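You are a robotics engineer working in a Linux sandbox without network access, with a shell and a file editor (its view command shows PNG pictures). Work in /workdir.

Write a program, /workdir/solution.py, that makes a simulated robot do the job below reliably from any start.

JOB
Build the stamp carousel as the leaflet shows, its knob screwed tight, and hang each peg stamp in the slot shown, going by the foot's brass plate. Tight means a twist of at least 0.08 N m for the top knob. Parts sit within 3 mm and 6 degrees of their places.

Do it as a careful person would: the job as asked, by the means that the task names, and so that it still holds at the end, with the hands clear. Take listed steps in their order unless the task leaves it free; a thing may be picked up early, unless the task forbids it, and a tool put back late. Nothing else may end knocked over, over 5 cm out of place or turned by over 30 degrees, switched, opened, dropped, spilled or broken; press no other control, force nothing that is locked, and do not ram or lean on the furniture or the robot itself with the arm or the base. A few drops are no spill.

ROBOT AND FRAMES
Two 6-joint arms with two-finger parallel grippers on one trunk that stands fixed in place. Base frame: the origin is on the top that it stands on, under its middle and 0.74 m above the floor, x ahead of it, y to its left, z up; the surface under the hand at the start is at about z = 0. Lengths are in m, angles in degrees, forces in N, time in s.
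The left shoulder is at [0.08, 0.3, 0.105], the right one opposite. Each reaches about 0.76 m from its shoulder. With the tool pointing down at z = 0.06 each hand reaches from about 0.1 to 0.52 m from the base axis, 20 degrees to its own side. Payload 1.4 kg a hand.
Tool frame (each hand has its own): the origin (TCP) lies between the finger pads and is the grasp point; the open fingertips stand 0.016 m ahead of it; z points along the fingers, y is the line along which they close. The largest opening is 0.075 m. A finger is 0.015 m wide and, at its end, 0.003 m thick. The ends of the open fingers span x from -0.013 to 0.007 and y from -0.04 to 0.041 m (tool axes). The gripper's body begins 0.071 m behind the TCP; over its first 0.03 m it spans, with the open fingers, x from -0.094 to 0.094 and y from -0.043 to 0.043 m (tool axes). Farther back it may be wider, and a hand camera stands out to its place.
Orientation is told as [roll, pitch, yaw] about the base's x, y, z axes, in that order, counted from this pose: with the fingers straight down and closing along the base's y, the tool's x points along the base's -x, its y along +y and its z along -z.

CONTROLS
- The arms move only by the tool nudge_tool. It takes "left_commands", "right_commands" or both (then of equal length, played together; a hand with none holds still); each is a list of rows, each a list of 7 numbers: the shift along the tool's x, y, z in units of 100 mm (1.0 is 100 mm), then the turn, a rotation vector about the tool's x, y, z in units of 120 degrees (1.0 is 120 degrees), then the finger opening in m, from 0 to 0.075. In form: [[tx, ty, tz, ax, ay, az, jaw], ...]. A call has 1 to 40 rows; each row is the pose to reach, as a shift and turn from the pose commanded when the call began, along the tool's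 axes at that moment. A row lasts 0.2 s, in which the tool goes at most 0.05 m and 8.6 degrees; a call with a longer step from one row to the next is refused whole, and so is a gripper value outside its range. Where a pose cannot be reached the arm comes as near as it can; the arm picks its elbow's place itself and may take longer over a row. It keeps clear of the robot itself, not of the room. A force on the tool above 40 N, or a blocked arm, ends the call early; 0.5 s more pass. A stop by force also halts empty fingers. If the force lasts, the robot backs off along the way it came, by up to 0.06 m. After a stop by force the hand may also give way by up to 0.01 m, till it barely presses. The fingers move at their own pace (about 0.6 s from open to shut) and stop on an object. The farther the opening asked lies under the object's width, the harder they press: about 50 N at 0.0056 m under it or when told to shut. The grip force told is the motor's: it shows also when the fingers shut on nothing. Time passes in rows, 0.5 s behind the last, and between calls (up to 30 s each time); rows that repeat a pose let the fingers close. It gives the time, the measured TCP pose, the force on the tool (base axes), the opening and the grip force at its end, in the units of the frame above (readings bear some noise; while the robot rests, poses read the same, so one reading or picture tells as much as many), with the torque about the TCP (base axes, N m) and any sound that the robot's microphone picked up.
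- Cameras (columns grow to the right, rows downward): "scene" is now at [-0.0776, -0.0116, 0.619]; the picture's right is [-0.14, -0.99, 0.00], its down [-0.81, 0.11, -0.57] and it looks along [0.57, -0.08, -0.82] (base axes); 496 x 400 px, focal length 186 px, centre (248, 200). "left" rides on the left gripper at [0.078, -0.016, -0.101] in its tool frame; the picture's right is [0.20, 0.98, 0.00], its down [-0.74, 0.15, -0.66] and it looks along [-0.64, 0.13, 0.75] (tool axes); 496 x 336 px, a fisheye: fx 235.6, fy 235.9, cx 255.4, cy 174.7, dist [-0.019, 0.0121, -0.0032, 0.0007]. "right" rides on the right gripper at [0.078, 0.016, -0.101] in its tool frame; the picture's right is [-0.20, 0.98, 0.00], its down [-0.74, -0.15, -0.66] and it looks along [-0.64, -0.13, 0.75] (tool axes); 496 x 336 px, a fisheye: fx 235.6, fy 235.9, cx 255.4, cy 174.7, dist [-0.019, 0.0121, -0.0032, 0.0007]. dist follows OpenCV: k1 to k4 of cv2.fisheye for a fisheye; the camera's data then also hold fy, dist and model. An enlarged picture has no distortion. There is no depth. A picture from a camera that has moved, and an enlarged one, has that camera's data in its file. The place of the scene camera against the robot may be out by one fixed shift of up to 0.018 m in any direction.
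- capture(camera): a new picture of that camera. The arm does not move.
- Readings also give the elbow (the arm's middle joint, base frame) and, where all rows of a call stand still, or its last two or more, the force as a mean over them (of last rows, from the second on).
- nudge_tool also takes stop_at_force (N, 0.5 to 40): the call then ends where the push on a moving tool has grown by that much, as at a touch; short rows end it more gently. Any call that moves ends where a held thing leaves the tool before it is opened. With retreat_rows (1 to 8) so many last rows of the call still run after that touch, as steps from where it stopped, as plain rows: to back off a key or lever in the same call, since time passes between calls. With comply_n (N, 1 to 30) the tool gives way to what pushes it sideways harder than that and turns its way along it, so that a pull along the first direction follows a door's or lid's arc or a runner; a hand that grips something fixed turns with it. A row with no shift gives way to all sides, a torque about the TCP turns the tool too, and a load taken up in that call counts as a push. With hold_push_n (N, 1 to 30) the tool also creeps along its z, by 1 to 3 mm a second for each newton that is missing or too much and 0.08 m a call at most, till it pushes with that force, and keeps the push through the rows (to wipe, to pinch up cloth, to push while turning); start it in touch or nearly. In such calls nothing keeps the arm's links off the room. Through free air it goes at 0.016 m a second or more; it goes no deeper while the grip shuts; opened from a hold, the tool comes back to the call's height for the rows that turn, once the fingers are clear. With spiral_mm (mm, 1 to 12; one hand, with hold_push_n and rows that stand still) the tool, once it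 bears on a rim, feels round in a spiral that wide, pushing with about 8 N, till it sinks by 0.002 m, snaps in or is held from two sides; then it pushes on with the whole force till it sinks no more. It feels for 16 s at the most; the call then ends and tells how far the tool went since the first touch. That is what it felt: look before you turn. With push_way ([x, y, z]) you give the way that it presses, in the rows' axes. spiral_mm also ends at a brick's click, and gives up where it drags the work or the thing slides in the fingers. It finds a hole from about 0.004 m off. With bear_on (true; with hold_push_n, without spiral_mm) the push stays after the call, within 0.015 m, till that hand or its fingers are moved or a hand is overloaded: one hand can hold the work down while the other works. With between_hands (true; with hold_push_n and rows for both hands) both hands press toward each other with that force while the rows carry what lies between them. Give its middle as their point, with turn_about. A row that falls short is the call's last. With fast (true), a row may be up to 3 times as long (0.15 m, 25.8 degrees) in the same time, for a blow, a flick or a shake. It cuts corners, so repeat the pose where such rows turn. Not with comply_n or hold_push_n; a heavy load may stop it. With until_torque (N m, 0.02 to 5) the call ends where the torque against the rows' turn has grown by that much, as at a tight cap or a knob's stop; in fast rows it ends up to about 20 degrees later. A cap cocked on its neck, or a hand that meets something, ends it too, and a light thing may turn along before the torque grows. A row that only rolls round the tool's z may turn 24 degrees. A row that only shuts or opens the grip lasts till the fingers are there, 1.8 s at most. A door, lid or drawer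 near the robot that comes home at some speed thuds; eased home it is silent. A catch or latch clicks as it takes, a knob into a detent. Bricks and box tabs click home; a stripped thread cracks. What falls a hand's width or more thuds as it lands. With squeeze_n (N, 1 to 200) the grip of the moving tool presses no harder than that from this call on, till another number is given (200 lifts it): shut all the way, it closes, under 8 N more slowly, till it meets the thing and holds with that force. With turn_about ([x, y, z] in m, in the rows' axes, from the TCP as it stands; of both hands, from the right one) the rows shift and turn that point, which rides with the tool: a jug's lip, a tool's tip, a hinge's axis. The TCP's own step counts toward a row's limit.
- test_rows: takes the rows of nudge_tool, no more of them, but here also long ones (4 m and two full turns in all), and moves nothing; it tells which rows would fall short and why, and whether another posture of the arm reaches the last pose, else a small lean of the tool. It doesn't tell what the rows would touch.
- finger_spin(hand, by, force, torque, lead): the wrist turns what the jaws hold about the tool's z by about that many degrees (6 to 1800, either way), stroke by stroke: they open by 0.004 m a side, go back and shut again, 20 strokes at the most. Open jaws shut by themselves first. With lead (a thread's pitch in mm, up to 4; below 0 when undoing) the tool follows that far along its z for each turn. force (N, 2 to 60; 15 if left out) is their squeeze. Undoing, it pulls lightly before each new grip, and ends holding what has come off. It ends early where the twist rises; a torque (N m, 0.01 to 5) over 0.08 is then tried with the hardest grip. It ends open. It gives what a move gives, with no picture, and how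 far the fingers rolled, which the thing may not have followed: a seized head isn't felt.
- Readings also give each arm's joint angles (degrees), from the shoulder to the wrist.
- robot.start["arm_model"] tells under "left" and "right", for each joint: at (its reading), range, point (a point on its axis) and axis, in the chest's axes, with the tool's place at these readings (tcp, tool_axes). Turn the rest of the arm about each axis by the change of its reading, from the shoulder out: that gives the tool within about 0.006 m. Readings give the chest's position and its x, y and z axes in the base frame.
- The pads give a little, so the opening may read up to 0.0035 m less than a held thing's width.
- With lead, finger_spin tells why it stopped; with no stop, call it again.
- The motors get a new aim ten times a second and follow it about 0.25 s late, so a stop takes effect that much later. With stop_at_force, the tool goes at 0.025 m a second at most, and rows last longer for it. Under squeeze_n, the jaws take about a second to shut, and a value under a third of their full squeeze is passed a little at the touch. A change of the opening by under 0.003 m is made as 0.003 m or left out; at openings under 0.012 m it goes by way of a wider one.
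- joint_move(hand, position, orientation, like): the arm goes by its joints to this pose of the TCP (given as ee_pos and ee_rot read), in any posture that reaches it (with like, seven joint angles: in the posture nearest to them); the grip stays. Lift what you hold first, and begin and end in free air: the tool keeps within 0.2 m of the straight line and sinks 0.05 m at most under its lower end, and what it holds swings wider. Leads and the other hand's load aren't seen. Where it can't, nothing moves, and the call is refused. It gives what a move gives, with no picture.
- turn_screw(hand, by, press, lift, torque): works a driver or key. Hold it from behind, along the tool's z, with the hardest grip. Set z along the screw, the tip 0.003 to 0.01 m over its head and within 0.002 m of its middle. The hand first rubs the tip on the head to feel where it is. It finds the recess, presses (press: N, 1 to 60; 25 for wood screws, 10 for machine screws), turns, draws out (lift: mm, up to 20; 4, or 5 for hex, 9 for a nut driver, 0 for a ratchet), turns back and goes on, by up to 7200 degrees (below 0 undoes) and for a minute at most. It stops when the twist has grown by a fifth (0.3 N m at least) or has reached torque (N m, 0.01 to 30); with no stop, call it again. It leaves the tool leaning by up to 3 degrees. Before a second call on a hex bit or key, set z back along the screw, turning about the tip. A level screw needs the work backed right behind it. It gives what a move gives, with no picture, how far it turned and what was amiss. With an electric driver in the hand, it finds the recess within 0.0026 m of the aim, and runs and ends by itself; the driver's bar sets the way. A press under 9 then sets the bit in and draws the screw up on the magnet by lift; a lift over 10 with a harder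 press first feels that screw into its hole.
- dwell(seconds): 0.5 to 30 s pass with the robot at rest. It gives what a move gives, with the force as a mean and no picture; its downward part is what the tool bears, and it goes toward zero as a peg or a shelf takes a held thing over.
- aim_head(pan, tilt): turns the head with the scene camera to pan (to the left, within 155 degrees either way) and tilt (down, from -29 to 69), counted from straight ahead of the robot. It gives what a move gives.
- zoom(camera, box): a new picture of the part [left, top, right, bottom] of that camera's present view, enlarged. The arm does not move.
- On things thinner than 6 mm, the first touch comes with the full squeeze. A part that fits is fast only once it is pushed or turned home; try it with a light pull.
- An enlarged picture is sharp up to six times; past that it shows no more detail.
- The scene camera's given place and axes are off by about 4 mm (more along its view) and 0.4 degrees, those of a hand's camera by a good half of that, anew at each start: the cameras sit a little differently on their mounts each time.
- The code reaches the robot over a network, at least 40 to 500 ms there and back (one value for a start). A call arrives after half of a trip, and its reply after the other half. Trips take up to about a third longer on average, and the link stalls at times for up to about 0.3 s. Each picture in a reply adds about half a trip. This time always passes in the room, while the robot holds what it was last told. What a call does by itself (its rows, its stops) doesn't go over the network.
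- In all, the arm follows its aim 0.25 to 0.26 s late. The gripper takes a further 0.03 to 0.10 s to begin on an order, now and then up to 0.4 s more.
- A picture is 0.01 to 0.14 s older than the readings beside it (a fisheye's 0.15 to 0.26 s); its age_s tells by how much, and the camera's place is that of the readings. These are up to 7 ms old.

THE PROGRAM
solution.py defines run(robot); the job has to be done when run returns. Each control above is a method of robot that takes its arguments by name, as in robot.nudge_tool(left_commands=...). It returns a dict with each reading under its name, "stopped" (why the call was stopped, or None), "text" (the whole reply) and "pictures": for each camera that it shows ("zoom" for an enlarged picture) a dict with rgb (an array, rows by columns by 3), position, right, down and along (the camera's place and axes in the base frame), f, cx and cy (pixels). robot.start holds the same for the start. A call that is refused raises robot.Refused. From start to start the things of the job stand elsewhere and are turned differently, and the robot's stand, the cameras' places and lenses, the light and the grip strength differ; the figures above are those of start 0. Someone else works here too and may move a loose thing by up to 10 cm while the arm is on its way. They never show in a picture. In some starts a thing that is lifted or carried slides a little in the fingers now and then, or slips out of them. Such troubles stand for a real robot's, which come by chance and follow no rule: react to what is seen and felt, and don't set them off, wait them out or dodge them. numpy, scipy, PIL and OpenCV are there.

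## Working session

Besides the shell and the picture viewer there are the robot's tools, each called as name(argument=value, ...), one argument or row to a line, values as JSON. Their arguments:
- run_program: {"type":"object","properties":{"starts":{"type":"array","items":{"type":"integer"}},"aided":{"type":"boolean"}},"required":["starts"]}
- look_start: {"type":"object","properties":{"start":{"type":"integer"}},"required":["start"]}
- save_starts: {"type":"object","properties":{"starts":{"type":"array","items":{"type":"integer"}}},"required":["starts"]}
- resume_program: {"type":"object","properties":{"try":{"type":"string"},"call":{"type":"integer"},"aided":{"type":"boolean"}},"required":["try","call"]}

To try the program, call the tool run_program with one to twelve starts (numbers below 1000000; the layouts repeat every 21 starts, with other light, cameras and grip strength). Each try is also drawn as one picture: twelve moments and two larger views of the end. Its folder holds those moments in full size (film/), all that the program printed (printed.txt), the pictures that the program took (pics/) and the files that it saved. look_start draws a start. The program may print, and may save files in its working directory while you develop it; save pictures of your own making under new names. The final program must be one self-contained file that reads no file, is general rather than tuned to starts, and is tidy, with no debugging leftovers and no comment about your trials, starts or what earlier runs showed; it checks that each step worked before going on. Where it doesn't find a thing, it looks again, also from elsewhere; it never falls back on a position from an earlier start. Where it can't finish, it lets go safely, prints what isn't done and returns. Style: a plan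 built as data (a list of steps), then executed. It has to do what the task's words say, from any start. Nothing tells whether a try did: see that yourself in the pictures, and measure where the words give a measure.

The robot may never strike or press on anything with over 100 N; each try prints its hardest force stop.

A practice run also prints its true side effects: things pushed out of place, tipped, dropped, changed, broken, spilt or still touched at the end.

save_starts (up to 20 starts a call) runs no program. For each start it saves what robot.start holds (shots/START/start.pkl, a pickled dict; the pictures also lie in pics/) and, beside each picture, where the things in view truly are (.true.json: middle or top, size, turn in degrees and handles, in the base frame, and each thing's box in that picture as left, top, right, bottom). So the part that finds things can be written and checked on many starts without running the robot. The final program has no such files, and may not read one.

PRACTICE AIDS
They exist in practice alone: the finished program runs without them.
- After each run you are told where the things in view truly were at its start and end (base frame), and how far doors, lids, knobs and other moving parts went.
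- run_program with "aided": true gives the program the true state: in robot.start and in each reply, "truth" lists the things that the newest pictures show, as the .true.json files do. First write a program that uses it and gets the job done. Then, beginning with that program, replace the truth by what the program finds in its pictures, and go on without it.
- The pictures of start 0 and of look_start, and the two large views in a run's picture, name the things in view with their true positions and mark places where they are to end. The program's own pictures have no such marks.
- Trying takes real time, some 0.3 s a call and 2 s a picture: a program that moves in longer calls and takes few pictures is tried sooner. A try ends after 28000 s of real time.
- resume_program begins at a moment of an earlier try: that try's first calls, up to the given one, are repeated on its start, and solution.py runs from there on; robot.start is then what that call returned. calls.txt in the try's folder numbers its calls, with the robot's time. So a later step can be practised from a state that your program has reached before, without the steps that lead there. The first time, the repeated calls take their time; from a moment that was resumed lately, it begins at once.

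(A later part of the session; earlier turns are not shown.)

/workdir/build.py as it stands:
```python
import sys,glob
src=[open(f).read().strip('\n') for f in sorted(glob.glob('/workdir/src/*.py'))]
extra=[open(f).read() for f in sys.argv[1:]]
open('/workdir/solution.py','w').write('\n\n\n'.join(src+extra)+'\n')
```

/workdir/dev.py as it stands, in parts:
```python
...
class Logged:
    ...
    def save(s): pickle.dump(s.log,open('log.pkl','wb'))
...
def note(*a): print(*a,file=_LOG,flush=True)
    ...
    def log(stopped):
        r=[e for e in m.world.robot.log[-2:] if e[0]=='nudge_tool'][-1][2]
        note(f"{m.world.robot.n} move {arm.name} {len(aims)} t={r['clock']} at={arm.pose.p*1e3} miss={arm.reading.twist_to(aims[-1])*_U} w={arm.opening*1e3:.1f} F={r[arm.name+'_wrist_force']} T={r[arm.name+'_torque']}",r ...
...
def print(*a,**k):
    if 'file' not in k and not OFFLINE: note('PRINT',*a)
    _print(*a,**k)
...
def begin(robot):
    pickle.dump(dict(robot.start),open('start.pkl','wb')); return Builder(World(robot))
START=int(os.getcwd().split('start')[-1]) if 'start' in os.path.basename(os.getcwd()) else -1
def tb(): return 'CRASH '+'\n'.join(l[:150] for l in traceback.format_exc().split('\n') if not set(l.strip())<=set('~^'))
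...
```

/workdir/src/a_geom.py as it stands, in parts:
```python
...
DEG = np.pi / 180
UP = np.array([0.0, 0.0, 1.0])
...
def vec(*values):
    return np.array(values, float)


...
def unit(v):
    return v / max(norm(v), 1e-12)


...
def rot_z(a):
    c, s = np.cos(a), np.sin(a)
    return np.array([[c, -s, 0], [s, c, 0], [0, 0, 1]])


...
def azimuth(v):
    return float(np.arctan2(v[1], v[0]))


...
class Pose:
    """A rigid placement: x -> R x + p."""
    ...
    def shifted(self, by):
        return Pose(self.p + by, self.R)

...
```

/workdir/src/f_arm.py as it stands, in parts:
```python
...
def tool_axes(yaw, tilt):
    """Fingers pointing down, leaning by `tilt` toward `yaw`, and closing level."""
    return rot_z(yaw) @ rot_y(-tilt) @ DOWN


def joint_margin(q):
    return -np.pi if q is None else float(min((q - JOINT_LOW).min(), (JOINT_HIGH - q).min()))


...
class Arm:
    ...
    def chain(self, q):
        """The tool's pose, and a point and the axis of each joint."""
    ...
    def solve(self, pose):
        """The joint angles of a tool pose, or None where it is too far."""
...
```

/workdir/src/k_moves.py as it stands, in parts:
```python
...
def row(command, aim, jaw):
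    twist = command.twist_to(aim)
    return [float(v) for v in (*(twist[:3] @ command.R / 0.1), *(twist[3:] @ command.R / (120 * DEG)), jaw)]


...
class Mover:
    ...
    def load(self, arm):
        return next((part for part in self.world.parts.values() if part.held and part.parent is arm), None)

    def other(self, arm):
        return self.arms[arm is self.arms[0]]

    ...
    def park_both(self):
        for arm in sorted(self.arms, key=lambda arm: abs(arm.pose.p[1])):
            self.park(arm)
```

```bash
cd /workdir && awk '/===== grey/{f=1} f' runs/025_start11/dev.txt | head -70 | sed 's/  */ /g; s/\[ /[/g' | cut -c1-230
```

```text
===== grey right tilt 30 spin 310 cost 9.2/1.8 at [175.9 -282.4 0. ] out [0. 0. 0.]
487 move right 24 t=810.4 at=[170.2 -276.4 87.4] miss=[1.5 -0.8 0.7 0.2 -0.2 0.2] w=31.6 F=[0.2, 0.1, 0.4] T=[0.02, 0.0, -0.01] 
488 see right full n=41 low= dtool=[1. 1.2 -0.4 0.1 -0.4 -0.2]
489 move right 6 t=811.6 at=[171.7 -274.8 86. ] miss=[0.1 -2.8 -22.7 -0.3 0.2 0.1] w=31.6 F=[-0.3, 0.8, -0.1] T=[0.03, -0.01, -0.01] 
490 see right zoom n=124 low= dtool=[-0.1 0.6 0.3 0.3 -0. -0.1]
491 move right 8 t=813.6 at=[172.4 -276.3 85.6] miss=[-0.6 -1.4 -38.3 -0.5 0.3 0.2] w=31.6 F=[0.2, -0.5, 0.6] T=[-0.03, 0.0, -0.01] 
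492 move right 12 t=816.7 at=[171.6 -276.8 86.3] miss=[0.4 -1.2 -38.9 0.1 0. 0.1] w=31.6 F=[0.3, -1.3, 0.1] T=[-0.02, 0.0, 0.01] 
493 move right 12 t=819.8 at=[172.6 -277.4 84.9] miss=[-0.7 -0.3 -37.6 -0. 0.1 0.2] w=31.6 F=[-0.4, 0.3, 0.9] T=[0.01, -0.01, -0.03] 
494 move right 12 t=822.9 at=[171.5 -278.6 86.6] miss=[0.4 0.9 -39.3 0. 0.1 0.2] w=31.6 F=[0.6, 1.2, 0.9] T=[0.01, -0.01, 0.0] 
495 move right 3 t=825.4 at=[171.6 -278.1 86.1] miss=[0.1 -0. -38.1 -0.1 0.1 -0.2] w=0.0 F=[-0.3, -0.5, -0.1] T=[-0.01, 0.0, 0.0] 
PRINT the small grey stamp: grey is not in the fingers
496 move right 3 t=826.9 at=[171.6 -278.2 86.1] miss=[0.1 -0. -38.1 -0.1 0.1 -0.2] w=9.9 F=[0.0, -0.6, -1.4] T=[0.02, 0.04, 0.03] 
497 move right 7 t=829.0 at=[171.7 -278.3 124. ] miss=[0. 0.7 -36.7 -0.2 0.1 -0.1] w=9.9 F=[-0.7, 0.1, -0.7] T=[-0.03, 0.0, -0.01] 
498 move right 10 t=829.9 at=[172.3 -278.4 133.3] miss=[47.1 -84.4 118.8 -4. -5.5 39.5] w=9.9 F=[-0.5, 0.6, -0.5] T=[0.01, -0.03, -0.03] 
504 see scene zoom n=374 low=
find scene grey:0.48
505 move left 10 t=838.3 at=[239.6 219.9 190.4] miss=[0.4 0.1 -0.5 0.3 0.1 -0.3] w=75.0 F=[0.6, 0.1, -0.7] T=[0.0, 0.0, 0.04] 
506 see left full n=88 low= dtool=[0.1 -0.7 1. -0.4 -0.1 0. ]
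find left grey:0.62
507 move left 8 t=845.6 at=[390.5 181.4 187.8] miss=[-0.5 -0.8 1.3 -0. 0.1 -0.2] w=75.0 F=[-0.1, 0.2, -1.4] T=[0.01, 0.01, 0.03] 
508 see left full n=113 low= dtool=[0.2 -0.3 1.4 -0.2 0. 0.1]
find left grey:0.55
509 move left 15 t=853.2 at=[360.6 88.1 209.7] miss=[-0.8 2.1 -1.2 0.3 -0.2 0.2] w=75.0 F=[-1.2, 0.3, -1.5] T=[-0.05, -0.02, -0.02] 
510 see left full n=66 low= dtool=[0.2 -0.8 0.6 -0. 0. 0.1]
find left grey:0.45
511 move left 8 t=859.2 at=[230.3 22. 188.7] miss=[-0.5 -1.3 0.8 -0.2 0. 0.3] w=75.0 F=[0.2, -0.2, 0.7] T=[0.03, -0.03, 0.01] 
512 see left full n=143 low= dtool=[-1.1 -0.6 -0.2 0.3 0. -0.1]
find left grey:0.47
513 move left 13 t=866.4 at=[212.1 119.2 181.4] miss=[-1.1 1.4 -1.2 -0.1 -0. -0.2] w=75.0 F=[0.7, -1.4, -0.4] T=[0.03, 0.02, 0.03] 
514 see left full n=112 low= dtool=[-0.3 -0.3 -0.2 0.1 0. 0. ]
find left grey:0.65
515 move left 15 t=873.0 at=[221.9 360.6 252.2] miss=[-1.5 -0.2 -2.1 -0.1 0.2 0.3] w=75.0 F=[0.4, -0.3, 0.8] T=[-0.02, -0.02, -0.05] 
516 move right 15 t=876.7 at=[264.3 -280.7 183.8] miss=[-24.4 61.1 6.1 -0.5 -0.3 0.9] w=74.7 F=[-0.2, 0.0, -0.7] T=[-0.01, 0.02, -0.01] 
517 see right full n=60 low= dtool=[0.7 0.9 1. 0.5 -0.1 -0. ]
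find right grey:0.13
518 move right 8 t=882.5 at=[422.5 -284.1 177.1] miss=[-32.6 105.3 12.2 -0.5 -0.2 0.8] w=74.7 F=[-1.2, 0.6, 0.0] T=[-0.04, 0.01, 0.03] 
519 see right full n=52 low= dtool=[0.8 0.4 0.9 0.5 -0. -0.3]
find right grey:0.53
520 move right 15 t=887.2 at=[428.7 -265.6 178.3] miss=[-67.1 178.1 31.2 -1.9 -2.8 -80.4] w=74.7 F=[-1.2, 0.2, -0.6] T=[0.05, 0.0, 0.02] 
521 see right full n=65 low= dtool=[-0.1 0.5 0.8 0.3 0.1 0. ]
find right grey:0.16
522 move right 14 t=891.9 at=[297.1 -222.2 199.5] miss=[-66.2 203.4 -9.6 7.3 -13.9 -35.7] w=74.7 F=[1.5, 0.5, 0.2] T=[0.0, 0.02, 0.01] 
523 see right full n=58 low= dtool=[0.2 0.7 0.6 0.3 -0. 0. ]
find right grey:0.09
524 move right 10 t=897.0 at=[292.5 -222. 198.8] miss=[-83. 103.4 -18.3 10.4 -6.2 37.9] w=74.7 F=[0.6, 0.7, 0.7] T=[-0.02, 0.0, 0.02] 
525 see right full n=50 low= dtool=[0.2 -0.1 0.2 -0. -0. -0.1]
find right grey:0.16
526 move right 12 t=901.7 at=[294.5 -224.2 197.7] miss=[-75. -136.2 53.1 4.6 -28.9 -54.3] w=74.7 F=[-0.1, 0.3, -0.3] T=[-0.01, -0.04, 0.02] 
PRINT the small grey stamp: a part is not found
527 move right 11 t=904.6 at=[454.1 -237.9 227.9] miss=[-235.5 -120.4 20.2 -1.1 3.2 -3.1] w=74.7 F=[-0.7, 0.0, 0.1] T=[0.03, 0.0, 0.02] 
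533 see scene zoom n=373 low=
find scene grey:0.98@[175.8 -282.4 0. ][0. 0. 1.]
534 move right 13 t=912.4 at=[497.8 -363.2 281.3] miss=[-320. 86.6 -186.1 3. 11.6 -8.3] w=74.7 F=[-1.6, 0.1, -1.5] T=[-0.01, 0.01, -0.01] 
535 see right full n=0 low= dtool=[0. 0. 0. 0. 0. 0.]
find right grey:0.00
PRINT the small grey stamp: grey is not under the hand
537 move right 14 t=914.3 at=[518.6 -370.9 308.9] miss=[-298. 13.3 -61.2 8.5 5.4 0.4] w=74.7 F=[0.0, -0.2, -0.2] T=[0.02, -0.06, -0.01] 
543 see scene zoom n=373 low=
find scene grey:0.98@[175.8 -282.4 0. ][0. 0. 1.]
PRINT the small grey stamp: there is no clear way
PRINT the small grey stamp: there is no clear way
PRINT the small grey stamp: there is no clear way
PRINT the small grey stamp: there is no clear way
PRINT the small grey stamp: there is no clear way
FAILED the small grey stamp calls 57 real 122 cpu 48
CHECKPOINT 544 the small grey stamp
PRINT the inspection: there is no clear way
PRINT the inspection: there is no clear way
PRINT the inspection: there is no clear way
PRINT the inspection: there is no clear way
```

```bash
cd /workdir && cat > t41.py <<'EOF'
from lib import *
for a in sys.argv[1:]:
    run,ns=a.split(':'); log=pickle.load(open(f'runs/{run}/log.pkl','rb'))
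    for n in ns.split(','):
        e=log[int(n)-1]; r=e[2]
        print(run,n,e[0],'|',' / '.join(l for l in r['text'].split('\n') if not any(l.startswith(k) for k in('left_','right_','chest','clock','head')))[:600])
        for s in('left','right'):
            if s+'_commands' in e[1]: print('   ',r[s+'_ee_pos'],r[s+'_ee_rot'],r[s+'_joint angles'],r[s+'_elbow'])
EOF
python3 t41.py 025_start17:310,312,314,315,318,381,385,386,393,396,398 025_start11:487,489,491,498,516
```

```text
025_start17 310 nudge_tool | left joints allow a turn about the tool's z of: [80.0, -130.0]
    [0.1617, 0.2823, 0.0985] [-1.0, 13.9, -42.3] [23.3, -16.0, 0.0, 128.3, 81.1, 93.5, -18.4] [0.012, 0.3207, 0.3592]
025_start17 312 nudge_tool | left joints allow a turn about the tool's z of: [80.0, 0.0]
    [0.16, 0.2804, 0.0697] [-0.7, 14.2, -43.2] [24.8, -14.5, 0.0, 134.1, 74.2, 93.8, -17.8] [0.0179, 0.319, 0.361]
025_start17 314 nudge_tool | left hand out of reach, approached as far as the arm can: row 1 (row 1: the arm would meet the robot's body; short by 0.007 m and 0.0 degrees) / left joints allow a turn about the tool's z of: [80.0, 0.0]
    [0.1601, 0.2806, 0.0694] [-0.8, 14.4, -43.2] [24.8, -14.3, 0.0, 134.1, 74.2, 93.8, -17.9] [0.0191, 0.319, 0.3609]
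025_start17 315 nudge_tool | left joints allow a turn about the tool's z of: [80.0, 0.0]
    [0.161, 0.281, 0.0689] [-0.8, 14.4, -43.1] [24.4, -14.1, 0.0, 134.0, 74.0, 93.8, -18.1] [0.0198, 0.3179, 0.3611]
025_start17 318 nudge_tool | left joints allow a turn about the tool's z of: [100.0, 0.0]
    [0.1575, 0.2844, 0.071] [-1.0, 15.8, -43.0] [24.1, -13.9, 0.0, 133.9, 75.3, 94.1, -18.2] [0.0198, 0.3179, 0.3611]
025_start17 381 nudge_tool | left hand out of reach, approached as far as the arm can: row 4 (row 4: the arm would meet the robot's body; short by 0.002 m and 5.0 degrees) / left joints allow a turn about the tool's z of: [0.0, -30.0]
    [0.155, 0.2835, 0.0971] [8.3, -14.1, -5.7] [23.0, -42.8, 0.0, 137.2, 74.6, 102.1, 17.2] [-0.087, 0.3618, 0.299]
025_start17 385 nudge_tool | left hand out of reach, approached as far as the arm can: row 10 (row 10: the arm would meet the robot's body; short by 0.002 m and 6.0 degrees) / left joints allow a turn about the tool's z of: [60.0, 0.0]
    [0.1513, 0.2709, 0.1071] [-4.1, -26.3, 39.4] [35.9, -50.8, 0.0, 137.0, 82.2, 114.2, 71.8] [-0.0888, 0.4079, 0.272]
025_start17 386 nudge_tool | left hand out of reach, approached as far as the arm can: row 1 (row 1: the arm would meet the robot's body; short by 0.001 m and 7.0 degrees) / left joints allow a turn about the tool's z of: [60.0, 0.0]
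    [0.1513, 0.2709, 0.1071] [-4.1, -26.3, 39.4] [35.9, -50.8, 0.0, 137.0, 82.2, 114.2, 71.8] [-0.0888, 0.4079, 0.272]
025_start17 393 nudge_tool | left joints allow a turn about the tool's z of: [40.0, 0.0]
    [0.1425, 0.2722, 0.0966] [9.5, -15.2, 18.7] [30.7, -39.5, 0.0, 136.1, 80.9, 107.7, 50.3] [-0.067, 0.376, 0.3092]
025_start17 396 nudge_tool | left joints allow a turn about the tool's z of: [90.0, -70.0]
    [0.1261, 0.2851, 0.0914] [8.2, 17.7, -9.1] [19.1, -17.9, 0.0, 133.4, 83.3, 95.1, 9.5] [0.002, 0.32, 0.3562]
025_start17 398 nudge_tool | left joints allow a turn about the tool's z of: [90.0, -70.0] / stops so far: 1 / stopped in row 1 (left hand): the arm was blocked (arm near the robot's body); the commanded pose is now the measured one
    [0.1261, 0.2851, 0.0914] [8.2, 17.7, -9.1] [19.1, -17.9, 0.0, 133.4, 83.3, 95.1, 9.5] [0.002, 0.32, 0.3562]
025_start11 487 nudge_tool | right joints allow a turn about the tool's z of: [0.0, -60.0]
    [0.1663, -0.2803, 0.088] [2.0, -29.2, -53.2] [33.6, -44.1, 0.0, 140.2, 79.8, 119.0, 85.2] [-0.076, -0.3909, 0.2951]
025_start11 489 nudge_tool | right hand out of reach, approached as far as the arm can: row 1 (row 1: the arm would meet the robot's body; short by 0.006 m and 0.0 degrees) / right joints allow a turn about the tool's z of: [0.0, -60.0]
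    [0.1669, -0.2799, 0.087] [2.1, -29.2, -53.2] [33.6, -44.0, 0.0, 140.4, 79.5, 119.0, 85.2] [-0.0761, -0.3901, 0.2951]
025_start11 491 nudge_tool | right hand out of reach, approached as far as the arm can: row 5 (row 5: the arm would meet the robot's body; short by 0.008 m and 0.0 degrees) / right joints allow a turn about the tool's z of: [0.0, -60.0]
    [0.1678, -0.2818, 0.0863] [2.1, -29.3, -53.2] [32.5, -44.5, 0.0, 140.7, 79.0, 119.0, 83.9] [-0.079, -0.3891, 0.2931]
025_start11 498 nudge_tool | right hand out of reach, approached as far as the arm can: row 1 (row 1: joint 4 at its end (1 is at the shoulder); short by 0.02 m and 1.0 degrees) / right joints allow a turn about the tool's z of: [0.0, -80.0]
    [0.1679, -0.2831, 0.1341] [1.6, -29.3, -52.1] [31.6, -42.0, 0.0, 129.0, 87.8, 118.9, 81.9] [-0.0739, -0.3819, 0.301]
025_start11 516 nudge_tool | right joints allow a turn about the tool's z of: [180.0, -80.0]
    [0.2593, -0.2872, 0.1859] [1.3, -19.0, 41.6] [0.5, -19.0, 0.0, 105.5, 79.8, 76.6, -39.7] [-0.006, -0.3011, 0.355]
```

```bash
cd /workdir && python3 - <<'EOF'
import pickle,glob,re,collections
c=collections.Counter()
for d in sorted(glob.glob('runs/02[45]_start*')):
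    log=pickle.load(open(d+'/log.pkl','rb'))
    for n,e in enumerate(log):
        r=e[2]
        if e[0]=='nudge_tool':
            t=[l for l in r['text'].split('\n') if not any(l.startswith(k) for k in('left_','right_','chest','clock','head'))]
            c[re.sub(r'[-\d.]+','#',' / '.join(t))[:300]]+=1
for k,v in c.most_common(): print(v,k)
print(r.keys())
EOF
```

```text
4506 left joints allow a turn about the tool's z of: [#, #]
1987 right joints allow a turn about the tool's z of: [#, #]
42 left hand out of reach, approached as far as the arm can: row # (row #: joint # at its end (# is at the shoulder); short by # m and # degrees) / left joints allow a turn about the tool's z of: [#, #]
24 left joints allow a turn about the tool's z of: [#, #] / stopped in row # (left hand): the torque grew by the amount asked; the commanded pose is now the measured one
20 left hand out of reach, approached as far as the arm can: row # (row #: the arm would meet the robot's body; short by # m and # degrees) / left joints allow a turn about the tool's z of: [#, #]
14 left hand out of reach, approached as far as the arm can: row # (row #: joint #, # at its end (# is at the shoulder); short by # m and # degrees) / left joints allow a turn about the tool's z of: [#, #]
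11 left hand out of reach, approached as far as the arm can: row # (row #: joint # at its end (# is at the shoulder); short by # m and # degrees) / left joints allow a turn about the tool's z of: [#, #] / stops so far: #
10 left joints allow a turn about the tool's z of: [#, #] / stops so far: # / stopped in row # (left hand): the arm was blocked (arm near the robot's body); the commanded pose is now the measured one
8 right hand out of reach, approached as far as the arm can: row # (row #: the arm would meet the robot's body; short by # m and # degrees) / right joints allow a turn about the tool's z of: [#, #]
7 right hand out of reach, approached as far as the arm can: row # (row #: joint # at its end (# is at the shoulder); short by # m and # degrees) / right joints allow a turn about the tool's z of: [#, #]
7 left hand out of reach, approached as far as the arm can: row # (row #: the arm would meet the robot's body; short by # m and # degrees) / left joints allow a turn about the tool's z of: [#, #] / stops so far: #
6 right joints allow a turn about the tool's z of: [#, #] / stops so far: #
4 right joints allow a turn about the tool's z of: [#, #] / stopped in row # (right hand): the torque grew by the amount asked; the commanded pose is now the measured one
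2 left joints allow a turn about the tool's z of: [#, #] / heard: thud / stopped in row # (left hand): the held thing left the tool; the commanded pose is now the measured one
2 right hand out of reach, approached as far as the arm can: row # (row #: the arm would meet the other arm; short by # m and # degrees) / right joints allow a turn about the tool's z of: [#, #]
2 left joints allow a turn about the tool's z of: [#, #] / stops so far: #
1 left joints allow a turn about the tool's z of: [#, #] / heard: thud, thud
1 right joints allow a turn about the tool's z of: [#, #] / stopped in row # (right hand): the held thing left the tool; the commanded pose is now the measured one
1 right joints allow a turn about the tool's z of: [#, #] / heard: thud / stopped in row # (right hand): the held thing left the tool; the commanded pose is now the measured one
dict_keys(['stopped', 'text', 'clock', 'left_ee_pos', 'left_ee_rot', 'left_wrist_force', 'left_mean force', 'left_torque', 'left_grip_width', 'left_finger_force', 'left_joint angles', 'left_elbow', 'right_ee_pos', 'right_ee_rot', 'right_wrist_force', 'right_mean force', 'right_torque', 'right_grip_width', 'right_finger_force', 'right_joint angles', 'right_elbow', 'chest position', 'chest axes', 'head pan, tilt', 'pictures'])
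```

```bash
cd /workdir && python3 - <<'EOF'
import pickle,glob,re,collections
for d in sorted(glob.glob('runs/02[45]_start*')):
    log=pickle.load(open(d+'/log.pkl','rb')); k=0
    for n,e in enumerate(log):
        r=e[2]
        if e[0]=='nudge_tool' and ('out of reach' in r['text'] or 'heard' in r['text']):
            k+=1
            if k>7: continue
            s='left' if 'left_commands' in e[1] else 'right'
            t=[l for l in r['text'].split('\n') if 'out of reach' in l or 'heard' in l]
            print(d[5:],n+1,s,len(e[1][s+'_commands']),' '.join(t).split('can:')[-1].replace(' (1 is at the shoulder)','')[:100],r[s+'_ee_pos'],[round(x) for x in r[s+'_joint angles']])
EOF
```

```text
024_start7 351 right 4  row 2 (row 2: the arm would meet the robot's body; short by 0.005 m and 0.0 degrees) [0.1748, -0.2336, 0.0478] [36, -36, 0, 146, 57, 101, 25]
025_start11 255 left 24 heard: thud [0.2798, 0.0919, 0.2435] [45, -6, 0, 85, 72, 99, 26]
025_start11 277 left 27 heard: thud [0.1573, -0.0781, 0.1835] [69, -15, 0, 157, -56, 69, -19]
025_start11 489 right 6  row 1 (row 1: the arm would meet the robot's body; short by 0.006 m and 0.0 degrees) [0.1669, -0.2799, 0.087] [34, -44, 0, 140, 80, 119, 85]
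025_start11 491 right 8  row 5 (row 5: the arm would meet the robot's body; short by 0.008 m and 0.0 degrees) [0.1678, -0.2818, 0.0863] [32, -44, 0, 141, 79, 119, 84]
025_start11 498 right 10  row 1 (row 1: joint 4 at its end; short by 0.02 m and 1.0 degrees) [0.1679, -0.2831, 0.1341] [32, -42, 0, 129, 88, 119, 82]
025_start11 520 right 15  row 2 (row 2: joint 4 at its end; short by 0.008 m and 4.0 degrees) [0.423, -0.2744, 0.1809] [-1, 21, 0, 66, 88, 65, -68]
025_start11 522 right 14  row 6 (row 6: joint 4 at its end; short by 0.01 m and 2.0 degrees) [0.2918, -0.2282, 0.201] [19, 0, 0, 87, 88, 86, -24]
025_start13 316 right 6  row 4 (row 4: the arm would meet the other arm; short by 0.003 m and 0.0 degrees) [0.1266, 0.2437, 0.0884] [86, 38, 0, 68, 36, 106, 23]
025_start13 318 right 4  row 1 (row 1: the arm would meet the other arm; short by 0.008 m and 0.0 degrees) [0.1264, 0.244, 0.0879] [86, 38, 0, 68, 36, 106, 23]
025_start13 457 right 6  row 4 (row 4: the arm would meet the robot's body; short by 0.007 m and 0.0 degrees) [0.2515, -0.2713, 0.0798] [12, -41, 0, 145, 43, 97, 12]
025_start13 459 right 4  row 1 (row 1: the arm would meet the robot's body; short by 0.008 m and 0.0 degrees) [0.2512, -0.2715, 0.0794] [12, -41, 0, 145, 43, 97, 12]
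025_start13 567 left 18 heard: thud, thud [0.3556, -0.0025, 0.2098] [51, 22, 0, 61, 74, 113, 45]
025_start14 279 left 4  row 2 (row 2: the arm would meet the robot's body; short by 0.01 m and 0.0 degrees) [0.1673, 0.2853, 0.0573] [23, -51, 0, 149, 65, 109, 39]
025_start15 390 right 4  row 2 (row 2: the arm would meet the robot's body; short by 0.01 m and 0.0 degrees) [0.1512, -0.228, 0.057] [54, -53, 0, 150, 63, 111, 40]
025_start17 314 left 4  row 1 (row 1: the arm would meet the robot's body; short by 0.007 m and 0.0 degrees) [0.1601, 0.2806, 0.0694] [25, -14, 0, 134, 74, 94, -18]
025_start17 368 left 9  row 7 (row 7: the arm would meet the robot's body; short by 0.011 m and 3.0 degrees) [0.1624, 0.2884, 0.1094] [0, -50, 0, 136, 75, 77, -38]
025_start17 381 left 17  row 4 (row 4: the arm would meet the robot's body; short by 0.002 m and 5.0 degrees) [0.155, 0.2835, 0.0971] [23, -43, 0, 137, 75, 102, 17]
025_start17 383 left 16  row 1 (row 1: the arm would meet the robot's body; short by 0.003 m and 7.0 degrees) [0.155, 0.2837, 0.0972] [23, -43, 0, 137, 75, 102, 17]
025_start17 385 left 33  row 10 (row 10: the arm would meet the robot's body; short by 0.002 m and 6.0 degrees) [0.1513, 0.2709, 0.1071] [36, -51, 0, 137, 82, 114, 72]
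025_start17 386 left 25  row 1 (row 1: the arm would meet the robot's body; short by 0.001 m and 7.0 degrees) [0.1513, 0.2709, 0.1071] [36, -51, 0, 137, 82, 114, 72]
025_start17 410 left 9  row 4 (row 4: the arm would meet the robot's body; short by 0.003 m and 4.0 degrees) [0.1203, 0.2948, 0.0927] [16, -40, 0, 138, 82, 99, 19]
025_start18 421 right 4  row 2 (row 2: the arm would meet the robot's body; short by 0.007 m and 0.0 degrees) [0.1762, -0.2745, 0.0589] [28, -55, 0, 150, 62, 111, 44]
025_start19 118 right 21 heard: thud [0.4126, -0.1957, 0.1878] [19, 1, 0, 93, 54, 100, 18]
025_start19 317 left 6  row 3 (row 3: the arm would meet the robot's body; short by 0.004 m and 0.0 degrees) [0.144, 0.2687, 0.0822] [15, -18, 0, 133, 78, 88, 3]
025_start19 319 left 5  row 2 (row 2: the arm would meet the robot's body; short by 0.007 m and 0.0 degrees) [0.1443, 0.2687, 0.0821] [15, -18, 0, 133, 78, 88, 3]
025_start19 320 left 9  row 7 (row 7: the arm would meet the robot's body; short by 0.005 m and 0.0 degrees) [0.1447, 0.2694, 0.0841] [15, -18, 0, 133, 78, 88, 2]
025_start19 326 left 11  row 1 (row 1: joint 4 at its end; short by 0.025 m and 3.0 degrees) [0.1439, 0.2685, 0.1241] [15, -19, 0, 124, 88, 88, 4]
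025_start19 338 left 15  row 8 (row 8: joint 4 at its end; short by 0.017 m and 7.0 degrees) [0.1971, 0.2866, 0.1915] [14, -27, 0, 109, 88, 92, -21]
025_start19 342 left 19  row 6 (row 6: joint 4 at its end; short by 0.005 m and 0.0 degrees) [0.1114, 0.1987, 0.1688] [72, -30, 0, 116, 88, 95, -5]
025_start9 283 left 4  row 2 (row 2: the arm would meet the robot's body; short by 0.006 m and 0.0 degrees) [0.1729, 0.2892, 0.0682] [22, -57, 0, 149, 66, 112, 44]
025_start9 423 right 4  row 2 (row 2: the arm would meet the robot's body; short by 0.006 m and 0.0 degrees) [0.1673, -0.2538, 0.0538] [46, -39, 0, 147, 69, 119, 72]
```

```bash
cd /workdir && python3 - <<'EOF'
import pickle
st=pickle.load(open('shots/0/start.pkl','rb'))
import pprint; pprint.pprint(st['arm_model'],width=200)
print(st['text'])
EOF
```

```text
{'left': {'at': [0.21, 24.92, 0.0, 72.64, 82.31, 89.93, 0.41],
          'axis': [[0.0, 0.0, -1.0], [0.0037, 1.0, 0.0], [0.0, 0.0, 0.0], [0.0037, 1.0, 0.0], [0.0037, 1.0, 0.0], [1.0, -0.0037, 0.0021], [-0.0021, 0.0013, 1.0]],
          'point': [[0.06, 0.3, -0.0409], [0.08, 0.2999, 0.0], [0.08, 0.2999, 0.0], [0.1912, 0.2995, 0.2395], [0.442, 0.2986, 0.2667], [0.4817, 0.2985, 0.1928], [0.4422, 0.2986, 0.1574]],
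          'range': [[-148.0, 173.0], [-88.0, 118.0], [0.0, 0.0], [2.0, 175.0], [-88.0, 88.0], [2.0, 178.0], [-118.0, 118.0]],
          'slides': [False, False, False, False, False, False, False],
          'tcp': [0.3985, 0.2982, 0.0263],
          'tool_axes': [[-1.0, -0.0035, -0.0021], [-0.0035, 1.0, -0.0013], [0.0021, -0.0013, -1.0]]},
 'right': {'at': [0.18, 24.94, 0.0, 72.7, 82.46, 89.88, 0.44],
           'axis': [[0.0, 0.0, 1.0], [-0.0032, 1.0, 0.0], [0.0, 0.0, 0.0], [-0.0032, 1.0, 0.0], [-0.0032, 1.0, 0.0], [-1.0, -0.0032, 0.0019], [-0.0019, 0.0021, -1.0]],
           'point': [[0.06, -0.3, -0.0409], [0.08, -0.2999, 0.0], [0.08, -0.2999, 0.0], [0.1913, -0.2996, 0.2394], [0.4421, -0.2988, 0.2663], [0.4815, -0.2987, 0.1922], [0.4419, -0.2987, 0.157]],
           'range': [[-148.0, 173.0], [-88.0, 118.0], [0.0, 0.0], [2.0, 175.0], [-88.0, 88.0], [2.0, 178.0], [-118.0, 118.0]],
           'slides': [False, False, False, False, False, False, False],
           'tcp': [0.3977, -0.2982, 0.0261],
           'tool_axes': [[-1.0, 0.0045, 0.0019], [0.0045, 1.0, 0.0021], [-0.0019, 0.0021, -1.0]]}}
clock: 0.0
left_ee_pos: [0.3985, 0.2984, 0.1312]
left_ee_rot: [-0.1, -0.1, 0.2]
left_wrist_force: [0.1, -0.4, -0.3]
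left_torque: [-0.02, 0.03, 0.01]
left_grip_width: 0.0749
left_finger_force: 0.0
left_joint angles: [0.2, 24.9, 0.0, 72.6, 82.3, 89.9, 0.4]
left_elbow: [0.1909, 0.299, 0.344]
right_ee_pos: [0.3978, -0.2983, 0.1313]
right_ee_rot: [0.1, 0.1, -0.3]
right_wrist_force: [-0.1, -0.8, 0.3]
right_torque: [0.03, -0.01, 0.01]
right_grip_width: 0.0749
right_finger_force: 0.1
right_joint angles: [0.2, 24.9, 0.0, 72.7, 82.5, 89.9, 0.4]
right_elbow: [0.191, -0.2998, 0.3441]
chest position: [0.0, -0.0001, 0.105]
chest axes: [[1.0, 0.0, 0.0], [0.0, 1.0, 0.0], [0.0, 0.0, 1.0]]
head pan, tilt: [-8.0, 55.0]
```

```bash
cd /workdir
cat > exp14.py <<'EOF'
def run(robot):
    robot=Logged(robot); k=begin(robot); w=k.world; arm=w.arms['left']
    rng=np.random.default_rng(START)
    out=[]
    try:
        for i in range(6):
            q0=vec(0,10,85,60,90,0)*DEG
            yaw=rng.uniform(-60,60)*DEG
            top=Pose([0.17,0.28,0.15],tool_axes(yaw,20*DEG)); q=arm.solve(top)
            way=[arm.chain(arm.joints+(q-arm.joints)*s)[0] for s in np.linspace(0,1,6)[1:]]+[top.shifted(-UP*d) for d in np.arange(1,26)*0.005]+[top]
            r=robot.test_rows(left_commands=[row(arm.reading,p,0.03) for p in way])
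            note(yaw/DEG,q/DEG,r.keys()); note(r['text'])
    except Exception: note(tb())
    finally: robot.save()
EOF
python3 build.py dev.py exp14.py
```

```text
(no output)
```

run_program(
  starts=[0],
)

```text
start 0: the program ran to its end; ended at 1 s after 6 calls; force stops 0; side effects: none; picture: runs/026_start0/film.png
truly, at the start (base frame, m): carousel foot middle [0.327, 0.029, 0.073], turned -89.0 degrees; brass collar middle [0.494, 0.284, 0.004], turned -178.0 degrees; spindle sleeve middle [0.445, 0.148, 0.018], turned -152.0 degrees; large slotted wheel middle [0.417, -0.214, 0.009], turned -84.0 degrees; spindle sleeve middle [0.414, 0.102, 0.018], turned 164.0 degrees; small slotted wheel middle [0.175, -0.101, 0.009], turned -64.0 degrees; brass collar middle [0.399, 0.263, 0.004], turned -164.0 degrees; large red peg stamp middle [0.181, 0.091, 0.027], turned -163.0 degrees; large orange peg stamp middle [0.335, 0.23, 0.027], turned -166.0 degrees; large yellow peg stamp middle [0.191, 0.216, 0.027], turned -179.0 degrees; large green peg stamp middle [0.34, 0.122, 0.027], turned -167.0 degrees; large teal peg stamp middle [0.273, 0.153, 0.027], turned -179.0 degrees; large blue peg stamp middle [0.352, 0.177, 0.027], turned 171.0 degrees; large purple peg stamp middle [0.275, 0.259, 0.027], turned 169.0 degrees; large pink peg stamp middle [0.33, 0.279, 0.027], turned 178.0 degrees; small white peg stamp middle [0.286, -0.186, 0.024], turned 172.0 degrees
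truly, at the end (base frame, m): carousel foot middle [0.327, 0.029, 0.073], turned -89.0 degrees; brass collar middle [0.494, 0.284, 0.004], turned -178.0 degrees; spindle sleeve middle [0.445, 0.148, 0.018], turned -152.0 degrees; large slotted wheel middle [0.417, -0.214, 0.009], turned -84.0 degrees; spindle sleeve middle [0.414, 0.102, 0.018], turned 164.0 degrees; small slotted wheel middle [0.175, -0.101, 0.009], turned -64.0 degrees; brass collar middle [0.399, 0.263, 0.004], turned -164.0 degrees; large red peg stamp middle [0.181, 0.091, 0.027], turned -163.0 degrees; large orange peg stamp middle [0.335, 0.23, 0.027], turned -166.0 degrees; large yellow peg stamp middle [0.191, 0.216, 0.027], turned -179.0 degrees; large green peg stamp middle [0.34, 0.122, 0.027], turned -167.0 degrees; large teal peg stamp middle [0.273, 0.153, 0.027], turned -179.0 degrees; large blue peg stamp middle [0.352, 0.177, 0.027], turned 171.0 degrees; large purple peg stamp middle [0.275, 0.259, 0.027], turned 169.0 degrees; large pink peg stamp middle [0.33, 0.279, 0.027], turned 178.0 degrees; small white peg stamp middle [0.286, -0.186, 0.024], turned 172.0 degrees
```

```bash
cd /workdir && cut -c1-1500 runs/026_start0/dev.txt | head -30; python3 -c "
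import pickle
for e in pickle.load(open('runs/026_start0/log.pkl','rb')): print(e[3])"
```

```text
16.435402478574517 [ 14.4 -42.6 124.8  80.4 100.1  29.3] dict_keys(['stopped', 'text', 'left hand would fall short', 'pictures'])
left hand would fall short: row 26, 27, 28, 29, 30 (row 26: the arm would meet the robot's body; short by 0.008 m and 0.0 degrees; another posture of the arm reaches the last pose)
-27.62559434833556 [  7.6 -43.3 125.1  79.3  83.3 -18.9] dict_keys(['stopped', 'text', 'left hand would fall short', 'pictures'])
left hand would fall short: row 12, 13, 14, 15, 16, 17, 18, 19, 20, 21, 22, 23, 24, 25, 26, 27, 28, 29, 30, 31 (row 12: the arm would meet the robot's body; short by 0.005 m and 0.0 degrees; another posture of the arm reaches the last pose)
-55.08317712765664 [  4.1 -40.5 123.9  83.7  74.6 -49.2] dict_keys(['stopped', 'text', 'left hand would fall short', 'pictures'])
left hand would fall short: row 19, 20, 21, 22, 23, 24, 25, 26, 27, 28, 29, 30, 31 (row 19: the arm would meet the robot's body; short by 0.003 m and 0.0 degrees; another posture of the arm reaches the last pose)
-58.01668373657651 [  3.8 -40.1 123.7  84.4  73.9 -52.5] dict_keys(['stopped', 'text', 'left hand would fall short', 'pictures'])
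left hand would fall short: row 18, 19, 20, 21, 22, 23, 24, 25, 26, 27, 28, 29, 30, 31 (row 18: the arm would meet the robot's body; short by 0.004 m and 0.0 degrees; another posture of the arm reaches the last pose)
37.592428704032685 [ 16.8 -40.1 123.7  84.4 106.1  52.7] dict_keys(['stopped', 'text', 'left hand would fall short', 'pictures'])
left hand would fall short: row 19, 20, 21, 22, 23, 24, 25, 26, 27, 28, 29, 30, 31 (row 19: the arm would meet the robot's body; short by 0.003 m and 0.0 degrees; another posture of the arm reaches the last pose)
49.53066927332661 [ 17.7 -38.3 123.   87.3 108.4  65.9] dict_keys(['stopped', 'text', 'left hand would fall short', 'pictures'])
left hand would fall short: row 16, 17, 18, 19, 20, 21, 22, 23, 24, 25, 26, 27, 28, 29, 30, 31 (row 16: the arm would meet the robot's body; short by 0.005 m and 0.0 degrees; another posture of the arm reaches the last pose)
0.26920437812805176
0.36312174797058105
0.31555843353271484
0.3029351234436035
0.2904086112976074
0.3243131637573242
```

```bash
cd /workdir && cat > exp14.py <<'EOF'
def run(robot):
    robot=Logged(robot); k=begin(robot); w=k.world
    rng=np.random.default_rng(START)
    out=[]
    try:
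        k.park_both(); t0=time.time()
        while time.time()-t0<300:
            arm=k.arms[len(out)%2]; mode=rng.choice(3,p=[.6,.25,.15])
            while True:
                y=rng.uniform(*((0.14,0.37),(-0.33,0.14),(-0.1,0.37))[mode])*arm.side
                p=vec(rng.uniform(0.07,0.27),y,rng.uniform(0.0,0.14))
                R=tool_axes(azimuth(p-arm.shoulder)+rng.uniform(-130,130)*DEG,rng.uniform(-15,45)*DEG)
                if mode==2: R=tool_axes(azimuth(p-arm.shoulder)+rng.uniform(-70,70)*DEG,rng.uniform(10,110)*DEG)@rot_z(rng.uniform(-100,100)*DEG); p+=vec(0.08,0,0.1)
                T=Pose(p,R); S=T.shifted(0.12*unit(vec(rng.uniform(0,1),rng.uniform(-.6,.6),rng.uniform(0,1))))
                way=[S.shifted((T.p-S.p)*s) for s in np.linspace(0,1,31)]
                if min(joint_margin(arm.solve(P)) for P in way[::5])>2*DEG: break
            q=arm.solve(S); mid=arm.joints*0.5+q*0.5; mid[1:4]=vec(0,80,50)*DEG
            lead=[arm.chain(a+(b-a)*s)[0] for a,b in((arm.joints,mid),(mid,q)) for s in (.25,.5,.75,1)][:-1]
            try: r=robot.robot.test_rows(**{arm.name+'_commands':[row(arm.reading,P,0.03) for P in lead+way]})['text']
            except robot.Refused as e: r='REFUSED '+str(e)
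            out.append((arm.name,[(P.p,P.R) for P in lead+way],r,k.other(arm).joints))
    except Exception: note(tb())
    finally: pickle.dump(out,open('tests.pkl','wb'))
EOF
python3 build.py dev.py exp14.py
```

```text
(no output)
```

run_program(
  starts=[0,1,2,3,4],
)

```text
start 0: the program ran to its end; ended at 264 s after 1258 calls; force stops 0; side effects: none; picture: runs/027_start0/film.png
truly, at the start (base frame, m): carousel foot middle [0.327, 0.029, 0.073], turned -89.0 degrees; brass collar middle [0.494, 0.284, 0.004], turned -178.0 degrees; spindle sleeve middle [0.445, 0.148, 0.018], turned -152.0 degrees; large slotted wheel middle [0.417, -0.214, 0.009], turned -84.0 degrees; spindle sleeve middle [0.414, 0.102, 0.018], turned 164.0 degrees; small slotted wheel middle [0.175, -0.101, 0.009], turned -64.0 degrees; brass collar middle [0.399, 0.263, 0.004], turned -164.0 degrees; large red peg stamp middle [0.181, 0.091, 0.027], turned -163.0 degrees; large orange peg stamp middle [0.335, 0.23, 0.027], turned -166.0 degrees; large yellow peg stamp middle [0.191, 0.216, 0.027], turned -179.0 degrees; large green peg stamp middle [0.34, 0.122, 0.027], turned -167.0 degrees; large teal peg stamp middle [0.273, 0.153, 0.027], turned -179.0 degrees; large blue peg stamp middle [0.352, 0.177, 0.027], turned 171.0 degrees; large purple peg stamp middle [0.275, 0.259, 0.027], turned 169.0 degrees; large pink peg stamp middle [0.33, 0.279, 0.027], turned 178.0 degrees; small white peg stamp middle [0.286, -0.186, 0.024], turned 172.0 degrees
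truly, at the end (base frame, m): carousel foot middle [0.327, 0.029, 0.073], turned -89.0 degrees; brass collar middle [0.494, 0.284, 0.004], turned -178.0 degrees; spindle sleeve middle [0.445, 0.148, 0.018], turned -152.0 degrees; large slotted wheel middle [0.417, -0.214, 0.009], turned -84.0 degrees; spindle sleeve middle [0.414, 0.102, 0.018], turned 164.0 degrees; small slotted wheel middle [0.175, -0.101, 0.009], turned -64.0 degrees; brass collar middle [0.399, 0.263, 0.004], turned -164.0 degrees; large red peg stamp middle [0.181, 0.091, 0.027], turned -163.0 degrees; large orange peg stamp middle [0.335, 0.23, 0.027], turned -166.0 degrees; large yellow peg stamp middle [0.191, 0.216, 0.027], turned -179.0 degrees; large green peg stamp middle [0.34, 0.122, 0.027], turned -167.0 degrees; large teal peg stamp middle [0.273, 0.153, 0.027], turned -179.0 degrees; large blue peg stamp middle [0.352, 0.177, 0.027], turned 171.0 degrees; large purple peg stamp middle [0.275, 0.259, 0.027], turned 169.0 degrees; large pink peg stamp middle [0.33, 0.279, 0.027], turned 178.0 degrees; small white peg stamp middle [0.286, -0.186, 0.024], turned 172.0 degrees

start 1: the program ran to its end; ended at 172 s after 1625 calls; force stops 0; side effects: none; picture: runs/027_start1/film.png
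truly, at the start (base frame, m): carousel foot middle [0.331, 0.022, 0.073], turned -82.0 degrees; brass collar middle [0.482, 0.215, 0.004], turned -162.0 degrees; spindle sleeve middle [0.403, 0.204, 0.018], turned -167.0 degrees; large slotted wheel middle [0.418, -0.216, 0.009], turned -98.0 degrees; spindle sleeve middle [0.491, 0.016, 0.018], turned 146.0 degrees; small slotted wheel middle [0.14, -0.038, 0.009], turned -107.0 degrees; brass collar middle [0.418, 0.247, 0.004], turned -168.0 degrees; large red peg stamp middle [0.221, 0.101, 0.027], turned -159.0 degrees; large orange peg stamp middle [0.328, 0.24, 0.027], turned -179.0 degrees; large yellow peg stamp middle [0.214, 0.264, 0.027], turned 170.0 degrees; large green peg stamp middle [0.343, 0.141, 0.027], turned -176.0 degrees; large teal peg stamp middle [0.167, 0.071, 0.027], turned 167.0 degrees; large blue peg stamp middle [0.336, 0.189, 0.027], turned 169.0 degrees; large purple peg stamp middle [0.216, 0.208, 0.027], turned 150.0 degrees; large pink peg stamp middle [0.284, 0.158, 0.027], turned 171.0 degrees; small white peg stamp middle [0.281, -0.207, 0.024], turned 171.0 degrees
truly, at the end (base frame, m): carousel foot middle [0.331, 0.022, 0.073], turned -82.0 degrees; brass collar middle [0.482, 0.215, 0.004], turned -162.0 degrees; spindle sleeve middle [0.403, 0.204, 0.018], turned -167.0 degrees; large slotted wheel middle [0.418, -0.216, 0.009], turned -98.0 degrees; spindle sleeve middle [0.491, 0.016, 0.018], turned 146.0 degrees; small slotted wheel middle [0.14, -0.038, 0.009], turned -107.0 degrees; brass collar middle [0.418, 0.247, 0.004], turned -168.0 degrees; large red peg stamp middle [0.221, 0.101, 0.027], turned -159.0 degrees; large orange peg stamp middle [0.328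, 0.24, 0.027], turned -179.0 degrees; large yellow peg stamp middle [0.214, 0.264, 0.027], turned 170.0 degrees; large green peg stamp middle [0.343, 0.141, 0.027], turned -176.0 degrees; large teal peg stamp middle [0.167, 0.071, 0.027], turned 167.0 degrees; large blue peg stamp middle [0.336, 0.189, 0.027], turned 169.0 degrees; large purple peg stamp middle [0.216, 0.208, 0.027], turned 150.0 degrees; large pink peg stamp middle [0.284, 0.158, 0.027], turned 171.0 degrees; small white peg stamp middle [0.281, -0.207, 0.024], turned 171.0 degrees

start 2: the program ran to its end; ended at 106 s after 1936 calls; force stops 0; side effects: none; picture: runs/027_start2/film.png
truly, at the start (base frame, m): carousel foot middle [0.349, 0.012, 0.073], turned -84.0 degrees; brass collar middle [0.488, 0.283, 0.004], turned 179.0 degrees; spindle sleeve middle [0.485, 0.1, 0.018], turned 168.0 degrees; large slotted wheel middle [0.405, -0.22, 0.009], turned -91.0 degrees; spindle sleeve middle [0.441, 0.042, 0.018], turned -170.0 degrees; small slotted wheel middle [0.144, -0.004, 0.009], turned -114.0 degrees; brass collar middle [0.407, 0.212, 0.004], turned 171.0 degrees; large red peg stamp middle [0.223, 0.12, 0.027], turned -170.0 degrees; large orange peg stamp middle [0.378, 0.269, 0.027], turned 166.0 degrees; large yellow peg stamp middle [0.261, 0.288, 0.027], turned 149.0 degrees; large green peg stamp middle [0.329, 0.134, 0.027], turned -163.0 degrees; large teal peg stamp middle [0.278, 0.166, 0.027], turned -177.0 degrees; large blue peg stamp middle [0.319, 0.225, 0.027], turned 157.0 degrees; large purple peg stamp middle [0.159, 0.129, 0.027], turned -149.0 degrees; large pink peg stamp middle [0.319, 0.304, 0.027], turned 176.0 degrees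; small white peg stamp middle [0.271, -0.231, 0.024], turned 159.0 degrees
truly, at the end (base frame, m): carousel foot middle [0.349, 0.012, 0.073], turned -84.0 degrees; brass collar middle [0.488, 0.283, 0.004], turned 179.0 degrees; spindle sleeve middle [0.485, 0.1, 0.018], turned 168.0 degrees; large slotted wheel middle [0.405, -0.22, 0.009], turned -91.0 degrees; spindle sleeve middle [0.441, 0.042, 0.018], turned -170.0 degrees; small slotted wheel middle [0.144, -0.004, 0.009], turned -114.0 degrees; brass collar middle [0.407, 0.212, 0.004], turned 171.0 degrees; large red peg stamp middle [0.223, 0.12, 0.027], turned -170.0 degrees; large orange peg stamp middle [0.378, 0.269, 0.027], turned 166.0 degrees; large yellow peg stamp middle [0.261, 0.288, 0.027], turned 149.0 degrees; large green peg stamp middle [0.329, 0.134, 0.027], turned -163.0 degrees; large teal peg stamp middle [0.278, 0.166, 0.027], turned -177.0 degrees; large blue peg stamp middle [0.319, 0.225, 0.027], turned 157.0 degrees; large purple peg stamp middle [0.159, 0.129, 0.027], turned -149.0 degrees; large pink peg stamp middle [0.319, 0.304, 0.027], turned 176.0 degrees; small white peg stamp middle [0.271, -0.231, 0.024], turned 159.0 degrees

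start 3: the program ran to its end; ended at 327 s after 1000 calls; force stops 0; side effects: none; picture: runs/027_start3/film.png
truly, at the start (base frame, m): carousel foot middle [0.34, 0.037, 0.073], turned -91.0 degrees; brass collar middle [0.497, 0.301, 0.004], turned 155.0 degrees; spindle sleeve middle [0.415, 0.201, 0.018], turned -160.0 degrees; large slotted wheel middle [0.419, -0.228, 0.009], turned -90.0 degrees; spindle sleeve middle [0.498, 0.11, 0.018], turned 154.0 degrees; small slotted wheel middle [0.171, 0.001, 0.009], turned -73.0 degrees; brass collar middle [0.467, 0.173, 0.004], turned -169.0 degrees; large red peg stamp middle [0.167, 0.112, 0.027], turned -165.0 degrees; large orange peg stamp middle [0.265, 0.173, 0.027], turned 179.0 degrees; large yellow peg stamp middle [0.223, 0.298, 0.027], turned 163.0 degrees; large green peg stamp middle [0.445, 0.014, 0.027], turned 171.0 degrees; large teal peg stamp middle [0.218, 0.132, 0.027], turned 168.0 degrees; large blue peg stamp middle [0.364, 0.224, 0.027], turned 164.0 degrees; large purple peg stamp middle [0.356, 0.133, 0.027], turned 176.0 degrees; large pink peg stamp middle [0.427, 0.278, 0.027], turned -177.0 degrees; small white peg stamp middle [0.25, -0.161, 0.024], turned -174.0 degrees
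truly, at the end (base frame, m): carousel foot middle [0.34, 0.037, 0.073], turned -91.0 degrees; brass collar middle [0.497, 0.301, 0.004], turned 155.0 degrees; spindle sleeve middle [0.415, 0.201, 0.018], turned -160.0 degrees; large slotted wheel middle [0.419, -0.228, 0.009], turned -90.0 degrees; spindle sleeve middle [0.498, 0.11, 0.018], turned 154.0 degrees; small slotted wheel middle [0.171, 0.001, 0.009], turned -73.0 degrees; brass collar middle [0.467, 0.173, 0.004], turned -169.0 degrees; large red peg stamp middle [0.167, 0.112, 0.027], turned -165.0 degrees; large orange peg stamp middle [0.265, 0.173, 0.027], turned 179.0 degrees; large yellow peg stamp middle [0.223, 0.298, 0.027], turned 163.0 degrees; large green peg stamp middle [0.445, 0.014, 0.027], turned 171.0 degrees; large teal peg stamp middle [0.218, 0.132, 0.027], turned 168.0 degrees; large blue peg stamp middle [0.364, 0.224, 0.027], turned 164.0 degrees; large purple peg stamp middle [0.356, 0.133, 0.027], turned 176.0 degrees; large pink peg stamp middle [0.427, 0.278, 0.027], turned -177.0 degrees; small white peg stamp middle [0.25, -0.161, 0.024], turned -174.0 degrees

start 4: the program ran to its end; ended at 131 s after 1764 calls; force stops 0; side effects: none; picture: runs/027_start4/film.png
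truly, at the start (base frame, m): carousel foot middle [0.325, 0.025, 0.073], turned -86.0 degrees; brass collar middle [0.478, 0.172, 0.004], turned 171.0 degrees; spindle sleeve middle [0.371, 0.136, 0.018], turned -178.0 degrees; large slotted wheel middle [0.42, -0.197, 0.009], turned -90.0 degrees; spindle sleeve middle [0.499, -0.027, 0.018], turned -145.0 degrees; small slotted wheel middle [0.162, -0.057, 0.009], turned -119.0 degrees; brass collar middle [0.444, 0.233, 0.004], turned 150.0 degrees; large red peg stamp middle [0.212, 0.076, 0.027], turned 154.0 degrees; large orange peg stamp middle [0.208, 0.14, 0.027], turned 165.0 degrees; large yellow peg stamp middle [0.207, 0.255, 0.027], turned -155.0 degrees; large green peg stamp middle [0.462, 0.049, 0.027], turned 146.0 degrees; large teal peg stamp middle [0.264, 0.149, 0.027], turned -176.0 degrees; large blue peg stamp middle [0.356, 0.192, 0.027], turned 179.0 degrees; large purple peg stamp middle [0.284, 0.214, 0.027], turned 147.0 degrees; large pink peg stamp middle [0.335, 0.29, 0.027], turned 161.0 degrees; small white peg stamp middle [0.249, -0.161, 0.024], turned -156.0 degrees
truly, at the end (base frame, m): carousel foot middle [0.325, 0.025, 0.073], turned -86.0 degrees; brass collar middle [0.478, 0.172, 0.004], turned 171.0 degrees; spindle sleeve middle [0.371, 0.136, 0.018], turned -178.0 degrees; large slotted wheel middle [0.42, -0.197, 0.009], turned -90.0 degrees; spindle sleeve middle [0.499, -0.027, 0.018], turned -145.0 degrees; small slotted wheel middle [0.162, -0.057, 0.009], turned -119.0 degrees; brass collar middle [0.444, 0.233, 0.004], turned 150.0 degrees; large red peg stamp middle [0.212, 0.076, 0.027], turned 154.0 degrees; large orange peg stamp middle [0.208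, 0.14, 0.027], turned 165.0 degrees; large yellow peg stamp middle [0.207, 0.255, 0.027], turned -155.0 degrees; large green peg stamp middle [0.462, 0.049, 0.027], turned 146.0 degrees; large teal peg stamp middle [0.264, 0.149, 0.027], turned -176.0 degrees; large blue peg stamp middle [0.356, 0.192, 0.027], turned 179.0 degrees; large purple peg stamp middle [0.284, 0.214, 0.027], turned 147.0 degrees; large pink peg stamp middle [0.335, 0.29, 0.027], turned 161.0 degrees; small white peg stamp middle [0.249, -0.161, 0.024], turned -156.0 degrees
```

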